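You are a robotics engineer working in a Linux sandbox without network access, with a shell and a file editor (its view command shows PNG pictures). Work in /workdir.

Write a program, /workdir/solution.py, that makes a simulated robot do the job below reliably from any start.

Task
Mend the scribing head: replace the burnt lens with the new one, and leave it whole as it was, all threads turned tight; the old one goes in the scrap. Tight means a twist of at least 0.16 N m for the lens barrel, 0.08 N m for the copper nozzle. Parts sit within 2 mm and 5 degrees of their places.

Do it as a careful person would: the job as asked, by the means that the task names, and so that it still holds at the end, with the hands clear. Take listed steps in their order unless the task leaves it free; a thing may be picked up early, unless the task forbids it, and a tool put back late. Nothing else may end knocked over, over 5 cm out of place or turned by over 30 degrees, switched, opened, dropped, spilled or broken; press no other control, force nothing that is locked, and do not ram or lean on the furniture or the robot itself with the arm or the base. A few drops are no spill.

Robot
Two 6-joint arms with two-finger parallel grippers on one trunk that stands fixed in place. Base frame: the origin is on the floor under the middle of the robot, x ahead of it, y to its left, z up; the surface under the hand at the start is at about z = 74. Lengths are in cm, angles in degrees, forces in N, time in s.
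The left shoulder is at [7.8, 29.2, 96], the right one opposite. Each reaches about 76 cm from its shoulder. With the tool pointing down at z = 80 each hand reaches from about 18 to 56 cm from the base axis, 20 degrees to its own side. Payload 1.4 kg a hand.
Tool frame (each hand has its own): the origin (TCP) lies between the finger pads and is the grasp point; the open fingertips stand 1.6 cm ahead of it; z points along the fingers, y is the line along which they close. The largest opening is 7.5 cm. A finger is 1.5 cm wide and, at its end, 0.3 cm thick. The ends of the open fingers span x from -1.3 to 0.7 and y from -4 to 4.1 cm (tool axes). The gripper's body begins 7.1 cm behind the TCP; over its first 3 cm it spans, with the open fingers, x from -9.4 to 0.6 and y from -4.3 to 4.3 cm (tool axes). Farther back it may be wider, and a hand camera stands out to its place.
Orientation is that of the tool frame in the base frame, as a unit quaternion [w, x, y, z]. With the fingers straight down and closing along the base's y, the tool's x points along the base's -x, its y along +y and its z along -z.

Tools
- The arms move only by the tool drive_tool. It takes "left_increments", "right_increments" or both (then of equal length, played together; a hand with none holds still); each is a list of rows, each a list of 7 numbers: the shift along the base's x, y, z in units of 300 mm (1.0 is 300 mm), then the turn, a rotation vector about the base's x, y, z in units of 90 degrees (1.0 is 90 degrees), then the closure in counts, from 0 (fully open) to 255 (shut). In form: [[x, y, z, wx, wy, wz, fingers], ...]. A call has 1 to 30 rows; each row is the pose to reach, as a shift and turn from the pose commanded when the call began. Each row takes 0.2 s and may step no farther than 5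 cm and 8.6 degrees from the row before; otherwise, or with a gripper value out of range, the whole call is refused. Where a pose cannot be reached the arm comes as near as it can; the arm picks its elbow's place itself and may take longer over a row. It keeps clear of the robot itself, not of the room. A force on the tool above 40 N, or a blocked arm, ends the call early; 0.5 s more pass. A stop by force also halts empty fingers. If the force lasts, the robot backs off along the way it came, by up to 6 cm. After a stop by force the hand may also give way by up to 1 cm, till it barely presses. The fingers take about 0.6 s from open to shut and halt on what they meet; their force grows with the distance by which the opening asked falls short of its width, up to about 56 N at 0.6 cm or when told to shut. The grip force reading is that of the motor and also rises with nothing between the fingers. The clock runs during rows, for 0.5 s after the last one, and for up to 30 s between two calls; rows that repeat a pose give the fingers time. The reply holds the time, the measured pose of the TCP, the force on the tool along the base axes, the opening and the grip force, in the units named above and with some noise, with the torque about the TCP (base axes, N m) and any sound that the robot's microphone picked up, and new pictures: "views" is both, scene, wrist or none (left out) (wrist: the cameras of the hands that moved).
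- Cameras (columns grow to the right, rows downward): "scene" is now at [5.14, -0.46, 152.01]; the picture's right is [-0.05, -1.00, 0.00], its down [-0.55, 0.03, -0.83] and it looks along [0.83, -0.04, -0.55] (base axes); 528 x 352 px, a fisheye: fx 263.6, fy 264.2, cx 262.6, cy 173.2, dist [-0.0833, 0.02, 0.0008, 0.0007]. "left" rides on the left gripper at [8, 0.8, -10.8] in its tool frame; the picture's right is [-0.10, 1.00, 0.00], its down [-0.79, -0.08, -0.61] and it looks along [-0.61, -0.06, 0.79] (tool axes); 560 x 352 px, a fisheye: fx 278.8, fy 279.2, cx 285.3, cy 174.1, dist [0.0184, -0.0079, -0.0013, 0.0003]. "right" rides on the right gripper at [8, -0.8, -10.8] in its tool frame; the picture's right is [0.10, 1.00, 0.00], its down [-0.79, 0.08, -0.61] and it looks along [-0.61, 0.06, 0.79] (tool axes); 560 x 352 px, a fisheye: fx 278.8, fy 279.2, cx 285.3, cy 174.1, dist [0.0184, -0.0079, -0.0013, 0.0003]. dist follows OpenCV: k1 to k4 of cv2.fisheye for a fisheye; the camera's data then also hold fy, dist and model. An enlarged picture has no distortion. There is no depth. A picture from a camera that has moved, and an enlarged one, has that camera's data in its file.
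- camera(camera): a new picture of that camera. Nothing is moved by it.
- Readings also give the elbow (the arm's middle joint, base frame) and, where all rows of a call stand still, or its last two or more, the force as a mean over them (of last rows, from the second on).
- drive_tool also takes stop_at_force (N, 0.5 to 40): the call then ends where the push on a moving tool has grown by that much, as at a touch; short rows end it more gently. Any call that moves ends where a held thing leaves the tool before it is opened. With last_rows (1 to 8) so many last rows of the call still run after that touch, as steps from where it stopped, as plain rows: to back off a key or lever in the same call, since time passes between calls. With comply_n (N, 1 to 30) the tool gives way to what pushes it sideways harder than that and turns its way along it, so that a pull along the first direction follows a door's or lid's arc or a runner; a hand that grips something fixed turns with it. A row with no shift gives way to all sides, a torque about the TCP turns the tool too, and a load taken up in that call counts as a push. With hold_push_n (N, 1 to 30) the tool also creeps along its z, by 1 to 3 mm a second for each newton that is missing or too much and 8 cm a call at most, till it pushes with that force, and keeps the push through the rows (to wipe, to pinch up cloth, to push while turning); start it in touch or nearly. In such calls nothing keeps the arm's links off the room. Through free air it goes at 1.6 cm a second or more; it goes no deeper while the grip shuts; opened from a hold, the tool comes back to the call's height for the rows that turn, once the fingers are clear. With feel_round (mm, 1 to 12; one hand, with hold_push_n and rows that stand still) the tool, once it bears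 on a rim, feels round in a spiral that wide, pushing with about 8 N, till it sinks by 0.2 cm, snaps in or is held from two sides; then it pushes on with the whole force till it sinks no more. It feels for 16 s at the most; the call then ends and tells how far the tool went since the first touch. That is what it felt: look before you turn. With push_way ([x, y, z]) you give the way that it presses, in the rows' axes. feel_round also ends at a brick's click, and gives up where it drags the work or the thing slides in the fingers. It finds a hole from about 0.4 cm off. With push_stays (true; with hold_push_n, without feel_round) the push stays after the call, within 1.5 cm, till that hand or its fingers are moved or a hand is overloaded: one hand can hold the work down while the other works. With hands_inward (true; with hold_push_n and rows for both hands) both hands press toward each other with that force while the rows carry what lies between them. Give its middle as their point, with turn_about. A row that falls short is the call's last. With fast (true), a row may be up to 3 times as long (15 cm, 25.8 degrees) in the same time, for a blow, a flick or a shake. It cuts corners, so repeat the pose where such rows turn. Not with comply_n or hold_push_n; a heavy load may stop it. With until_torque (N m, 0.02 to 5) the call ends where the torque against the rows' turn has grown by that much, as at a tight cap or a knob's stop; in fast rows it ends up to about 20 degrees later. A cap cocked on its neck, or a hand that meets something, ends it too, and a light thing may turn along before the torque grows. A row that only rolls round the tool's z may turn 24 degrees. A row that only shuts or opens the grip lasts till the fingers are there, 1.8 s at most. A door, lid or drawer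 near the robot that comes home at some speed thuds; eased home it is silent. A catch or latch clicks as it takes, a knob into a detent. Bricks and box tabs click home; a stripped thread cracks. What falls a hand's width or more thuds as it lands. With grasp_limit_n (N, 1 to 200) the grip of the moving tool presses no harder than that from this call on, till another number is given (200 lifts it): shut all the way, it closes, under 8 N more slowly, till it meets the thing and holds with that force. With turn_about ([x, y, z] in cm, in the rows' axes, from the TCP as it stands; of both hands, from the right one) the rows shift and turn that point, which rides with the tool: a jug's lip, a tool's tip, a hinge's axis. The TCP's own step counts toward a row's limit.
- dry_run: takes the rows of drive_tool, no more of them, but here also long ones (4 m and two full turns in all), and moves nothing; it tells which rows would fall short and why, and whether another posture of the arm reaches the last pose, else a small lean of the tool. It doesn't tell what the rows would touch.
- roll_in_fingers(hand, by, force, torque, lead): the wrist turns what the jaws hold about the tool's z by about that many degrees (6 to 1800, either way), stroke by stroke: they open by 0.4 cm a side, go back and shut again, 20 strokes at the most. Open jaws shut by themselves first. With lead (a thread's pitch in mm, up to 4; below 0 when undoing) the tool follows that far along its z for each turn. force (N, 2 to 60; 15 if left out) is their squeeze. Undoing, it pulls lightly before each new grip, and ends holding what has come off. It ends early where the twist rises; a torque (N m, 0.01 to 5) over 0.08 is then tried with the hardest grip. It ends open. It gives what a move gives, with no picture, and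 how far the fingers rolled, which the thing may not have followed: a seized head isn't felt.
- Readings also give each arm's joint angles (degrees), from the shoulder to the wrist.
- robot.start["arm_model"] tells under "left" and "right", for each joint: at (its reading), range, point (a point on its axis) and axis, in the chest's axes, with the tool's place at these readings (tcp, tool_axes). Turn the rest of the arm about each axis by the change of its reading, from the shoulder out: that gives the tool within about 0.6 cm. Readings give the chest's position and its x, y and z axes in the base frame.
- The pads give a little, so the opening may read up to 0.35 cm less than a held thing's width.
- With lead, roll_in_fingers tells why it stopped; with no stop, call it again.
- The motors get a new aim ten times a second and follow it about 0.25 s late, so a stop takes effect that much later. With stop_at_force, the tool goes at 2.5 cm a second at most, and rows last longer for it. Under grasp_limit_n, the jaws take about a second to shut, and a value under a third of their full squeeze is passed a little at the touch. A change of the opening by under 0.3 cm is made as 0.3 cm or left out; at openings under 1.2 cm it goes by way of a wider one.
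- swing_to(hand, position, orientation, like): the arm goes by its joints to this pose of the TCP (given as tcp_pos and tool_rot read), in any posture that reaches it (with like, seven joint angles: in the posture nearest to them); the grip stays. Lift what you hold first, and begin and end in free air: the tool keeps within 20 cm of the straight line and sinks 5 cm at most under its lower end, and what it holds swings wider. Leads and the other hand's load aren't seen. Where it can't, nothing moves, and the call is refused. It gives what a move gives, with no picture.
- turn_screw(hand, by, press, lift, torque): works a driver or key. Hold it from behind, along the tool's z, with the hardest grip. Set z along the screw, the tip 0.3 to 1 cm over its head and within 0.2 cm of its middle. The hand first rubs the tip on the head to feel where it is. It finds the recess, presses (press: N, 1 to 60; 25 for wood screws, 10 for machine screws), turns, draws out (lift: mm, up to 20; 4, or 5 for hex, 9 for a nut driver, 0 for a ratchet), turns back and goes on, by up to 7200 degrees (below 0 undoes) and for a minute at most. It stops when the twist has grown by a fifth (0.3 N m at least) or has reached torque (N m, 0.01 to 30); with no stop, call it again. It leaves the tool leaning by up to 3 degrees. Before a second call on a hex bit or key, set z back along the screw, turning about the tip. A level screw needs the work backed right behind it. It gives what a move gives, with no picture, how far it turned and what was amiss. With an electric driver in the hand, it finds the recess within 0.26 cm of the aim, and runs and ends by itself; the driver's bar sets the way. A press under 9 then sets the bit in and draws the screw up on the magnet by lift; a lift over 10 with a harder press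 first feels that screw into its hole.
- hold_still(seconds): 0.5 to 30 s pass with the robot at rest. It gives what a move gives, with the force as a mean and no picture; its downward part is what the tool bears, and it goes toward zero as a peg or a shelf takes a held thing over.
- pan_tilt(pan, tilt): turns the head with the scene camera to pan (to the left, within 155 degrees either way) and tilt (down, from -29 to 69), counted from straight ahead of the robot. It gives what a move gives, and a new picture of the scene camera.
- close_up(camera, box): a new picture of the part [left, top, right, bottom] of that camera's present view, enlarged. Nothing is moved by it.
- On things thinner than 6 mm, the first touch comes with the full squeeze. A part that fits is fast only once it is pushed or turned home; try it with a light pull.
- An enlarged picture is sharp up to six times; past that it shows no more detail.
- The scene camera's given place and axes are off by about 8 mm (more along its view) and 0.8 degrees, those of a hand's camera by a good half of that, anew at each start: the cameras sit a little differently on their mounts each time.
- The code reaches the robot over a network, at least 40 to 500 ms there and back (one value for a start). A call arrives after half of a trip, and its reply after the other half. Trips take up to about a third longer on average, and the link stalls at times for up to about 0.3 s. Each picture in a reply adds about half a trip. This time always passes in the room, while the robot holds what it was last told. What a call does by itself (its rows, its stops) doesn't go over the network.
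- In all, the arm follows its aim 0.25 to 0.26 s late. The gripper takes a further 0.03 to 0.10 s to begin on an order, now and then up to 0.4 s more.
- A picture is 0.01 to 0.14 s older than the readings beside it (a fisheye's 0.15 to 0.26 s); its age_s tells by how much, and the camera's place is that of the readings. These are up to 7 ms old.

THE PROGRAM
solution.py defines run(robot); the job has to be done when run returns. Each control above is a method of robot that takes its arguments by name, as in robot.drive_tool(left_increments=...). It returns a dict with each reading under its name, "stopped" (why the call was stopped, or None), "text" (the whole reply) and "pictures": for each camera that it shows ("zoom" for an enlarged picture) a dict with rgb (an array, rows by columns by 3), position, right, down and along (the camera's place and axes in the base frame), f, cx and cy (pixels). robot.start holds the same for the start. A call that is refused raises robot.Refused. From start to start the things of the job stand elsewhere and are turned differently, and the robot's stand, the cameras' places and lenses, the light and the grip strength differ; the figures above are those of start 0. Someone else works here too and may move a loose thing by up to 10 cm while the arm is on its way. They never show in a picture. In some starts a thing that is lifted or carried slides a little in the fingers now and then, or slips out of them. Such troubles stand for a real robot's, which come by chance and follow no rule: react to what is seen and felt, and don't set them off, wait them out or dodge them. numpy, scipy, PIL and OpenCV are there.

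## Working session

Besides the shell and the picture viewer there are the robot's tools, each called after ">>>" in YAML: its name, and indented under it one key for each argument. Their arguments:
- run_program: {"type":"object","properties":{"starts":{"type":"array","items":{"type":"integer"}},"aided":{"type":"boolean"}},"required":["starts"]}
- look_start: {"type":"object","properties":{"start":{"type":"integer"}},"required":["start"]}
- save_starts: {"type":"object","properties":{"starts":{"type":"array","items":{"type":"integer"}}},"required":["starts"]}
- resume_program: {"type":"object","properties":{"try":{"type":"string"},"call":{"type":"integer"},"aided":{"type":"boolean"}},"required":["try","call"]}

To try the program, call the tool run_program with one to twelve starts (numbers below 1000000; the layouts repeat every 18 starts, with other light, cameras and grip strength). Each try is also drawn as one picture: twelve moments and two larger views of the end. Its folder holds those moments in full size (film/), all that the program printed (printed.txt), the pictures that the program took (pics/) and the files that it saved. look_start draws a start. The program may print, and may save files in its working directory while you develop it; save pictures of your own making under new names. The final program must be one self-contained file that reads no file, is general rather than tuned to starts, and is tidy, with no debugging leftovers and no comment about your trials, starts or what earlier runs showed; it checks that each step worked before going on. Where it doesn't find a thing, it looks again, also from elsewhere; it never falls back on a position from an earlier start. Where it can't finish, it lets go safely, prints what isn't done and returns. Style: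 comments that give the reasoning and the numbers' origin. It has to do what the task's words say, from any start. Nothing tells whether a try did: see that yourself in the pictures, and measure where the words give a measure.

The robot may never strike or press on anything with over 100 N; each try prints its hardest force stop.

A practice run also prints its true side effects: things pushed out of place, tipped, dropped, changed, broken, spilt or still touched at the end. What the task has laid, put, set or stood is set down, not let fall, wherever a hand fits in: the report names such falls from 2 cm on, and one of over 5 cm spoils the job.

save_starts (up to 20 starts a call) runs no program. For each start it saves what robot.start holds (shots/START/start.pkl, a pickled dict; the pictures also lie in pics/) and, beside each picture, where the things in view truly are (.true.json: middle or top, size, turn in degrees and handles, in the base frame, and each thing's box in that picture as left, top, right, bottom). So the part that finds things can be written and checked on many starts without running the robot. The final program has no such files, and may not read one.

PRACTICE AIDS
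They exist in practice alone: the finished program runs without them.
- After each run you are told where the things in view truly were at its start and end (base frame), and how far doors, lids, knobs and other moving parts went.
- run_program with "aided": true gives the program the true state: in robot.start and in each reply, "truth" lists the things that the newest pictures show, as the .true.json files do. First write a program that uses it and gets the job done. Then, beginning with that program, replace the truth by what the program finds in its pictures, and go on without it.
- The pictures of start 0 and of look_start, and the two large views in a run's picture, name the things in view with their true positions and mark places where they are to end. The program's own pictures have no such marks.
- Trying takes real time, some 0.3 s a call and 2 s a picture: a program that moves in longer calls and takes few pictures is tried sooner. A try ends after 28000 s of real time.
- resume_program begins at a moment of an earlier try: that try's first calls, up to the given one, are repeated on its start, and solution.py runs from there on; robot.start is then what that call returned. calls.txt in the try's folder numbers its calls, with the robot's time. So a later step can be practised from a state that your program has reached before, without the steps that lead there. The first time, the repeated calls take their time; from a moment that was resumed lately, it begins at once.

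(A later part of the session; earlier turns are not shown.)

>>> run_program:
  starts: [36,37,39,40,42,44,45,48]
  aided: true

```text
start 36: the program ran to its end; ended at 156 s after 92 calls; force stops 0; side effects: none; picture: runs/018_start36/film.png
truly, at the start (base frame, cm): scribing head middle [46.8, 2.8, 76.6], turned -51.0 degrees; lens middle [47.2, -7.5, 74.9], turned -57.0 degrees; lens barrel middle [46.8, 2.8, 82.7], turned -51.0 degrees; copper nozzle middle [46.8, 2.8, 87.5], turned -51.0 degrees; scrap top [48.6, 22.3, 74.4], turned 54.0 degrees; scrap tray middle [48.6, 22.3, 75.1], turned -126.0 degrees; lens coaster middle [48.5, -16.0, 74.3], turned -90.0 degrees; red hose plug middle [40.3, 46.8, 74.7], turned -180.0 degrees; green hose plug middle [36.1, 48.3, 74.7], turned -180.0 degrees; yellow hose plug middle [44.5, 48.3, 74.7], turned -180.0 degrees; white hose plug middle [48.7, 46.8, 74.7], turned -180.0 degrees; blue hose plug middle [52.9, 48.3, 74.7], turned -180.0 degrees; leaflet middle [67.0, 1.0, 88.3], turned -90.0 degrees
truly, at the end (base frame, cm): scribing head middle [48.4, 2.4, 76.6], turned -24.0 degrees; lens middle [47.2, -7.5, 74.9], turned -57.0 degrees; spacer ring middle [48.4, 2.5, 81.1], turned -24.0 degrees; cover window middle [48.4, 2.5, 82.5], turned -24.0 degrees; gas ring middle [48.4, 2.5, 83.9], turned -24.0 degrees; lens barrel middle [38.1, 10.6, 78.4], turned 39.0 degrees; copper nozzle middle [38.1, 10.6, 83.2], turned 39.0 degrees; burnt lens middle [48.4, 2.5, 79.7], turned -24.0 degrees; scrap top [48.6, 22.3, 74.4], turned 54.0 degrees; leaflet middle [67.0, 1.0, 88.3], turned -90.0 degrees; lens coaster middle [48.5, -16.0, 74.3], turned -90.0 degrees; scrap tray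 middle [48.6, 22.3, 75.1], turned -126.0 degrees
TROUBLE 92 the pile of rings did not come off by itself
FAILED <run_path>.Stuck: the pile of rings did not come off by itself

start 37: the program ran to its end; ended at 165 s after 84 calls; force stops 0; side effects: none; picture: runs/018_start37/film.png
truly, at the start (base frame, cm): scribing head middle [33.2, -6.2, 76.6], turned -47.0 degrees; lens middle [50.5, -28.8, 74.9], turned 18.0 degrees; lens barrel middle [33.2, -6.2, 82.7], turned -47.0 degrees; copper nozzle middle [33.2, -6.2, 87.5], turned -47.0 degrees; scrap top [40.7, 15.5, 74.4], turned 96.0 degrees; scrap tray middle [40.7, 15.5, 75.1], turned -84.0 degrees; lens coaster middle [43.5, -21.0, 74.3], turned -90.0 degrees; leaflet middle [61.4, -0.3, 88.3], turned -88.0 degrees; red hose plug middle [35.3, 41.8, 74.7], turned -180.0 degrees; green hose plug middle [31.1, 43.3, 74.7], turned -180.0 degrees; white hose plug middle [43.7, 41.8, 74.7], turned -180.0 degrees; yellow hose plug middle [39.5, 43.3, 74.7], turned -180.0 degrees; blue hose plug middle [47.9, 43.3, 74.7], turned -180.0 degrees
truly, at the end (base frame, cm): scribing head middle [33.2, -6.2, 76.6], turned -47.0 degrees; lens middle [50.5, -28.8, 74.9], turned 18.0 degrees; spacer ring middle [33.2, -6.2, 81.1], turned -47.0 degrees; cover window middle [33.2, -6.2, 82.5], turned -47.0 degrees; gas ring middle [33.2, -6.3, 83.9], turned -48.0 degrees; lens barrel middle [33.1, -20.3, 78.4], turned 9.0 degrees; copper nozzle middle [33.1, -20.3, 83.2], turned 9.0 degrees; burnt lens middle [33.2, -6.2, 79.7], turned -47.0 degrees; scrap top [40.7, 15.5, 74.4], turned 96.0 degrees; lens coaster middle [43.5, -21.0, 74.3], turned -90.0 degrees; scrap tray middle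 [40.7, 15.5, 75.1], turned -84.0 degrees; green hose plug middle [31.1, 43.3, 74.7], turned -180.0 degrees; red hose plug middle [35.3, 41.8, 74.7], turned -180.0 degrees; leaflet middle [61.4, -0.3, 88.3], turned -88.0 degrees; yellow hose plug middle [39.5, 43.3, 74.7], turned -180.0 degrees; white hose plug middle [43.7, 41.8, 74.7], turned -180.0 degrees
TROUBLE 84 the pile of rings did not come off by itself
FAILED <run_path>.Stuck: the pile of rings did not come off by itself

start 39: the program ran to its end; ended at 177 s after 94 calls; force stops 0; side effects: none; picture: runs/018_start39/film.png
truly, at the start (base frame, cm): scribing head middle [47.1, -8.3, 76.6], turned -146.0 degrees; lens middle [52.9, -21.8, 74.9], turned 159.0 degrees; lens barrel middle [47.1, -8.3, 82.7], turned -146.0 degrees; copper nozzle middle [47.1, -8.3, 87.5], turned -146.0 degrees; scrap top [45.8, 7.3, 74.4], turned 116.0 degrees; scrap tray middle [45.8, 7.3, 75.1], turned -64.0 degrees; lens coaster middle [48.5, -31.0, 74.3], turned -90.0 degrees; green hose plug middle [36.1, 33.3, 74.7], turned -180.0 degrees; red hose plug middle [40.3, 31.8, 74.7], turned -180.0 degrees; leaflet middle [66.3, -14.3, 88.3], turned -91.0 degrees; yellow hose plug middle [44.5, 33.3, 74.7], turned -180.0 degrees; white hose plug middle [48.7, 31.8, 74.7], turned -180.0 degrees
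truly, at the end (base frame, cm): scribing head middle [47.1, -7.8, 76.6], turned -138.0 degrees; lens middle [52.9, -21.8, 74.9], turned 159.0 degrees; spacer ring middle [47.2, -7.8, 81.1], turned -138.0 degrees; cover window middle [47.2, -7.8, 82.5], turned -138.0 degrees; gas ring middle [47.2, -7.7, 83.9], turned -137.0 degrees; lens barrel middle [34.9, -14.0, 78.4], turned -74.0 degrees; copper nozzle middle [34.9, -14.0, 83.2], turned -74.0 degrees; burnt lens middle [47.2, -7.8, 79.7], turned -138.0 degrees; scrap top [45.8, 7.3, 74.4], turned 116.0 degrees; scrap tray middle [45.8, 7.3, 75.1], turned -64.0 degrees; leaflet middle [66.3, -14.3, 88.3], turned -91.0 degrees; lens coaster middle [48.5, -31.0, 74.3], turned -90.0 degrees; green hose plug middle [36.1, 33.3, 74.7], turned -180.0 degrees; red hose plug middle [40.3, 31.8, 74.7], turned -180.0 degrees; yellow hose plug middle [44.5, 33.3, 74.7], turned -180.0 degrees; white hose plug middle [48.7, 31.8, 74.7], turned -180.0 degrees
TROUBLE 94 the pile of rings did not come off by itself
FAILED <run_path>.Stuck: the pile of rings did not come off by itself

start 40: the program ran to its end; ended at 149 s after 88 calls; force stops 0; side effects: none; picture: runs/018_start40/film.png
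truly, at the start (base frame, cm): scribing head middle [26.5, -18.7, 76.6], turned -86.0 degrees; lens middle [42.3, -16.5, 74.9], turned -119.0 degrees; lens barrel middle [26.5, -18.7, 82.7], turned -86.0 degrees; copper nozzle middle [26.5, -18.7, 87.5], turned -86.0 degrees; scrap top [34.1, 7.9, 74.4], turned 85.0 degrees; red hose plug middle [30.3, 36.8, 74.7], turned -180.0 degrees; yellow hose plug middle [34.5, 38.3, 74.7], turned -180.0 degrees; green hose plug middle [26.1, 38.3, 74.7], turned -180.0 degrees; white hose plug middle [38.7, 36.8, 74.7], turned -180.0 degrees; lens coaster middle [38.5, -26.0, 74.3], turned -90.0 degrees; blue hose plug middle [42.9, 38.3, 74.7], turned -180.0 degrees; scrap tray middle [34.1, 7.9, 75.1], turned -95.0 degrees; leaflet middle [55.8, -13.0, 88.3], turned -91.0 degrees
truly, at the end (base frame, cm): scribing head middle [26.6, -18.7, 76.6], turned -84.0 degrees; lens middle [42.3, -16.5, 74.9], turned -119.0 degrees; spacer ring middle [26.6, -18.8, 81.1], turned -84.0 degrees; cover window middle [26.6, -18.8, 82.5], turned -84.0 degrees; gas ring middle [26.6, -18.8, 83.9], turned -84.0 degrees; lens barrel middle [30.3, -7.0, 78.4], turned 26.0 degrees; copper nozzle middle [30.3, -7.0, 83.2], turned 26.0 degrees; burnt lens middle [26.6, -18.8, 79.7], turned -84.0 degrees; scrap top [34.1, 7.9, 74.4], turned 85.0 degrees; lens coaster middle [38.5, -26.0, 74.3], turned -90.0 degrees; green hose plug middle [26.1, 38.3, 74.7], turned -180.0 degrees; red hose plug middle [30.3, 36.8, 74.7], turned -180.0 degrees; yellow hose plug middle [34.5, 38.3, 74.7], turned -180.0 degrees; white hose plug middle [38.7, 36.8, 74.7], turned -180.0 degrees; leaflet middle [55.8, -13.0, 88.3], turned -91.0 degrees; scrap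 tray middle [34.1, 7.9, 75.1], turned -95.0 degrees
TROUBLE 88 the pile of rings did not come off by itself
FAILED <run_path>.Stuck: the pile of rings did not come off by itself

start 42: the program ran to its end; ended at 189 s after 89 calls; force stops 0; side effects: none; picture: runs/018_start42/film.png
truly, at the start (base frame, cm): scribing head middle [47.6, 3.4, 76.6], turned -56.0 degrees; lens middle [53.4, 13.4, 74.9], turned -118.0 degrees; lens barrel middle [47.6, 3.4, 82.7], turned -56.0 degrees; copper nozzle middle [47.6, 3.4, 87.5], turned -56.0 degrees; scrap top [36.5, 22.0, 74.4], turned 119.0 degrees; scrap tray middle [36.5, 22.0, 75.1], turned -61.0 degrees; leaflet middle [59.2, 35.5, 88.3], turned -45.0 degrees; lens coaster middle [59.8, 8.8, 74.3], turned -45.0 degrees
truly, at the end (base frame, cm): scribing head middle [47.7, 3.5, 76.6], turned -55.0 degrees; lens middle [53.4, 13.4, 74.9], turned -118.0 degrees; spacer ring middle [47.7, 3.5, 81.1], turned -55.0 degrees; cover window middle [47.7, 3.5, 82.5], turned -55.0 degrees; gas ring middle [47.7, 3.5, 83.9], turned -56.0 degrees; lens barrel middle [39.6, 9.6, 78.4], turned 6.0 degrees; copper nozzle middle [39.6, 9.6, 83.2], turned 6.0 degrees; burnt lens middle [47.7, 3.5, 79.7], turned -55.0 degrees; scrap top [36.5, 22.0, 74.4], turned 119.0 degrees; lens coaster middle [59.8, 8.8, 74.3], turned -45.0 degrees; scrap tray middle [36.5, 22.0, 75.1], turned -61.0 degrees; leaflet middle [59.2, 35.5, 88.3], turned -45.0 degrees
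TROUBLE 89 the pile of rings did not come off by itself
FAILED <run_path>.Stuck: the pile of rings did not come off by itself

start 44: the program ran to its end; ended at 164 s after 87 calls; force stops 0; side effects: none; picture: runs/018_start44/film.png
truly, at the start (base frame, cm): scribing head middle [48.2, -7.2, 76.6], turned -90.0 degrees; lens middle [61.4, -13.5, 74.9], turned -154.0 degrees; lens barrel middle [48.2, -7.2, 82.7], turned -90.0 degrees; copper nozzle middle [48.2, -7.2, 87.5], turned -90.0 degrees; scrap top [56.3, 9.1, 74.4], turned 83.0 degrees; green hose plug middle [46.1, 33.3, 74.7], turned -180.0 degrees; scrap tray middle [56.3, 9.1, 75.1], turned -97.0 degrees; red hose plug middle [50.3, 31.8, 74.7], turned -180.0 degrees; lens coaster middle [58.5, -31.0, 74.3], turned -90.0 degrees
truly, at the end (base frame, cm): scribing head middle [48.3, -7.2, 76.6], turned -88.0 degrees; lens middle [61.4, -13.5, 74.9], turned -154.0 degrees; spacer ring middle [48.4, -7.1, 81.3], turned -87.0 degrees; cover window middle [48.6, -7.0, 82.7], turned -87.0 degrees; gas ring middle [48.7, -6.8, 84.0], turned -86.0 degrees; lens barrel middle [48.0, -21.2, 78.4], turned -42.0 degrees; copper nozzle middle [48.0, -21.2, 83.2], turned -42.0 degrees; burnt lens middle [48.1, -7.3, 79.9], turned -87.0 degrees; scrap top [56.3, 9.1, 74.4], turned 83.0 degrees; scrap tray middle [56.3, 9.1, 75.1], turned -97.0 degrees; leaflet middle [75.6, -9.9, 88.3], turned -91.0 degrees; lens coaster middle [58.5, -31.0, 74.3], turned -90.0 degrees; green hose plug middle [46.1, 33.3, 74.7], turned -180.0 degrees; red hose plug middle [50.3, 31.8, 74.7], turned -180.0 degrees; yellow hose plug middle [54.5, 33.3, 74.7], turned -180.0 degrees; white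 hose plug middle [58.7, 31.8, 74.7], turned -180.0 degrees
TROUBLE 87 the pile of rings did not come off by itself
FAILED <run_path>.Stuck: the pile of rings did not come off by itself

start 45: the program ran to its end; ended at 144 s after 84 calls; force stops 0; side effects: none; picture: runs/018_start45/film.png
truly, at the start (base frame, cm): scribing head middle [48.9, -9.5, 76.6], turned -61.0 degrees; lens middle [68.4, -8.0, 74.9], turned 19.0 degrees; lens barrel middle [48.9, -9.5, 82.7], turned -61.0 degrees; copper nozzle middle [48.9, -9.5, 87.5], turned -61.0 degrees; scrap top [39.1, 5.8, 74.4], turned 104.0 degrees; scrap tray middle [39.1, 5.8, 75.1], turned -76.0 degrees; red hose plug middle [20.2, 22.7, 74.7], turned -135.0 degrees; green hose plug middle [16.2, 20.8, 74.7], turned -135.0 degrees; yellow hose plug middle [22.1, 26.7, 74.7], turned -135.0 degrees; white hose plug middle [26.2, 28.6, 74.7], turned -135.0 degrees; blue hose plug middle [28.1, 32.7, 74.7], turned -135.0 degrees
truly, at the end (base frame, cm): scribing head middle [49.1, -9.4, 76.6], turned -58.0 degrees; lens middle [68.4, -8.0, 74.9], turned 19.0 degrees; spacer ring middle [49.0, -9.4, 81.1], turned -57.0 degrees; cover window middle [49.0, -9.4, 82.5], turned -57.0 degrees; gas ring middle [49.0, -9.4, 83.9], turned -57.0 degrees; lens barrel middle [54.9, -21.3, 78.4], turned -7.0 degrees; copper nozzle middle [54.9, -21.3, 83.2], turned -7.0 degrees; burnt lens middle [49.0, -9.4, 79.7], turned -57.0 degrees; scrap top [39.1, 5.8, 74.4], turned 104.0 degrees; scrap tray middle [39.1, 5.8, 75.1], turned -76.0 degrees; lens coaster middle [70.4, -15.9, 74.3], turned -45.0 degrees; blue hose plug middle [28.1, 32.7, 74.7], turned -135.0 degrees; white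 hose plug middle [26.2, 28.6, 74.7], turned -135.0 degrees; leaflet middle [75.2, 4.0, 88.3], turned -43.0 degrees; yellow hose plug middle [22.1, 26.7, 74.7], turned -135.0 degrees; red hose plug middle [20.2, 22.7, 74.7], turned -135.0 degrees
TROUBLE 84 the pile of rings did not come off by itself
FAILED <run_path>.Stuck: the pile of rings did not come off by itself

start 48: the program ran to its end; ended at 149 s after 91 calls; force stops 0; side effects: none; picture: runs/018_start48/film.png
truly, at the start (base frame, cm): scribing head middle [45.1, -10.0, 76.6], turned -49.0 degrees; lens middle [53.4, 10.2, 74.9], turned 139.0 degrees; lens barrel middle [45.1, -10.0, 82.7], turned -49.0 degrees; copper nozzle middle [45.1, -10.0, 87.5], turned -49.0 degrees; scrap top [41.2, 12.0, 74.4], turned 95.0 degrees; scrap tray middle [41.2, 12.0, 75.1], turned -85.0 degrees; lens coaster middle [48.5, -21.0, 74.3], turned -90.0 degrees; leaflet middle [65.9, -0.8, 88.3], turned -91.0 degrees; green hose plug middle [36.1, 43.3, 74.7], turned -180.0 degrees; red hose plug middle [40.3, 41.8, 74.7], turned -180.0 degrees
truly, at the end (base frame, cm): scribing head middle [45.1, -9.9, 76.6], turned -49.0 degrees; lens middle [53.4, 10.2, 74.9], turned 139.0 degrees; spacer ring middle [45.2, -9.9, 81.1], turned -49.0 degrees; cover window middle [45.2, -9.9, 82.5], turned -49.0 degrees; gas ring middle [45.2, -9.9, 83.9], turned -49.0 degrees; lens barrel middle [38.8, -22.1, 78.4], turned 2.0 degrees; copper nozzle middle [38.8, -22.1, 83.2], turned 2.0 degrees; burnt lens middle [45.1, -9.9, 79.7], turned -49.0 degrees; scrap top [41.2, 12.0, 74.4], turned 95.0 degrees; lens coaster middle [48.5, -21.0, 74.3], turned -90.0 degrees; leaflet middle [65.9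, -0.8, 88.3], turned -91.0 degrees; scrap tray middle [41.2, 12.0, 75.1], turned -85.0 degrees; green hose plug middle [36.1, 43.3, 74.7], turned -180.0 degrees; red hose plug middle [40.3, 41.8, 74.7], turned -180.0 degrees; yellow hose plug middle [44.5, 43.3, 74.7], turned -180.0 degrees; white hose plug middle [48.7, 41.8, 74.7], turned -180.0 degrees
TROUBLE 91 the pile of rings did not come off by itself
FAILED <run_path>.Stuck: the pile of rings did not come off by itself
```

```bash
cd /workdir; for s in 36 37 39 40 42 44 45 48; do grep -B4 "alone False" runs/018_start$s/dbg.txt | grep "fit pile" | cut -c1-150; done; python3 - <<'E'
import pickle,numpy as np,cv2
ims=[]
for s in (36,37,39,40,42,44,45,48):
    L=pickle.load(open(f'/workdir/runs/018_start{s}/log.pkl','rb'))
    i=max(i for i,(n,k,r) in enumerate(L) if n=='close_up')
    ims.append(cv2.resize(L[i][2]['pictures']['zoom']['rgb'],(380,380),interpolation=cv2.INTER_AREA))
    print(s,[(t['name'],t['centre'][2]) for t in L[i][2]['truth'] if t['name'] in('burnt lens','spacer ring')])
cv2.imwrite('/workdir/pics/m.png',np.vstack([np.hstack(ims[:4]),np.hstack(ims[4:])])[...,::-1])
E
```

```text
  90   fit pile of rings 0.87 d [ 0.1  -0.01  0.16 -0.13  0.24  0.  ] at [47.74  2.53 81.15] walls [0.99 1.   1.  ] True
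  82   fit pile of rings 0.91 d [-0.08 -0.    0.08 -0.19  0.53 -0.  ] at [32.29 -5.76 81.17] walls [0. 1. 1.] False
  92   fit pile of rings 0.98 d [ 0.01  0.04  0.01 -0.05  0.12 -0.  ] at [47.26 -7.83 81.12] walls [0.89 1.   1.  ] True
  86   fit pile of rings 0.86 d [-0.08  0.02  0.05 -0.23  1.01  0.  ] at [ 26.52 -19.29  81.16] walls [1. 1. 1.] True
  87   fit pile of rings 0.99 d [-0.06 -0.07  0.15 -0.04  0.45  0.  ] at [47.07  3.73 81.09] walls [1. 1. 1.] True
  85   fit pile of rings 0.97 d [ 0.02 -0.04  0.04 -0.21  0.01 -0.  ] at [47.01 -7.22 81.04] walls [0.56 1.   1.  ] True
  82   fit pile of rings 0.94 d [-0.11  0.02  0.07 -0.4   0.56  0.  ] at [47.65 -9.99 81.08] walls [0.88 1.   1.  ] True
  89   fit pile of rings 0.94 d [ 0.03  0.02  0.06 -0.29  0.39  0.  ] at [ 43.87 -10.02  81.15] walls [1. 1. 1.] True
36 [('spacer ring', 82.0), ('burnt lens', 79.7)]
37 [('spacer ring', 82.0), ('burnt lens', 79.7)]
39 [('spacer ring', 81.9), ('burnt lens', 79.7)]
40 [('spacer ring', 82.0), ('burnt lens', 79.7)]
42 [('spacer ring', 81.9), ('burnt lens', 79.7)]
44 [('spacer ring', 81.8), ('burnt lens', 79.9)]
45 [('spacer ring', 81.8), ('burnt lens', 79.7)]
48 [('spacer ring', 82.0), ('burnt lens', 79.7)]
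```

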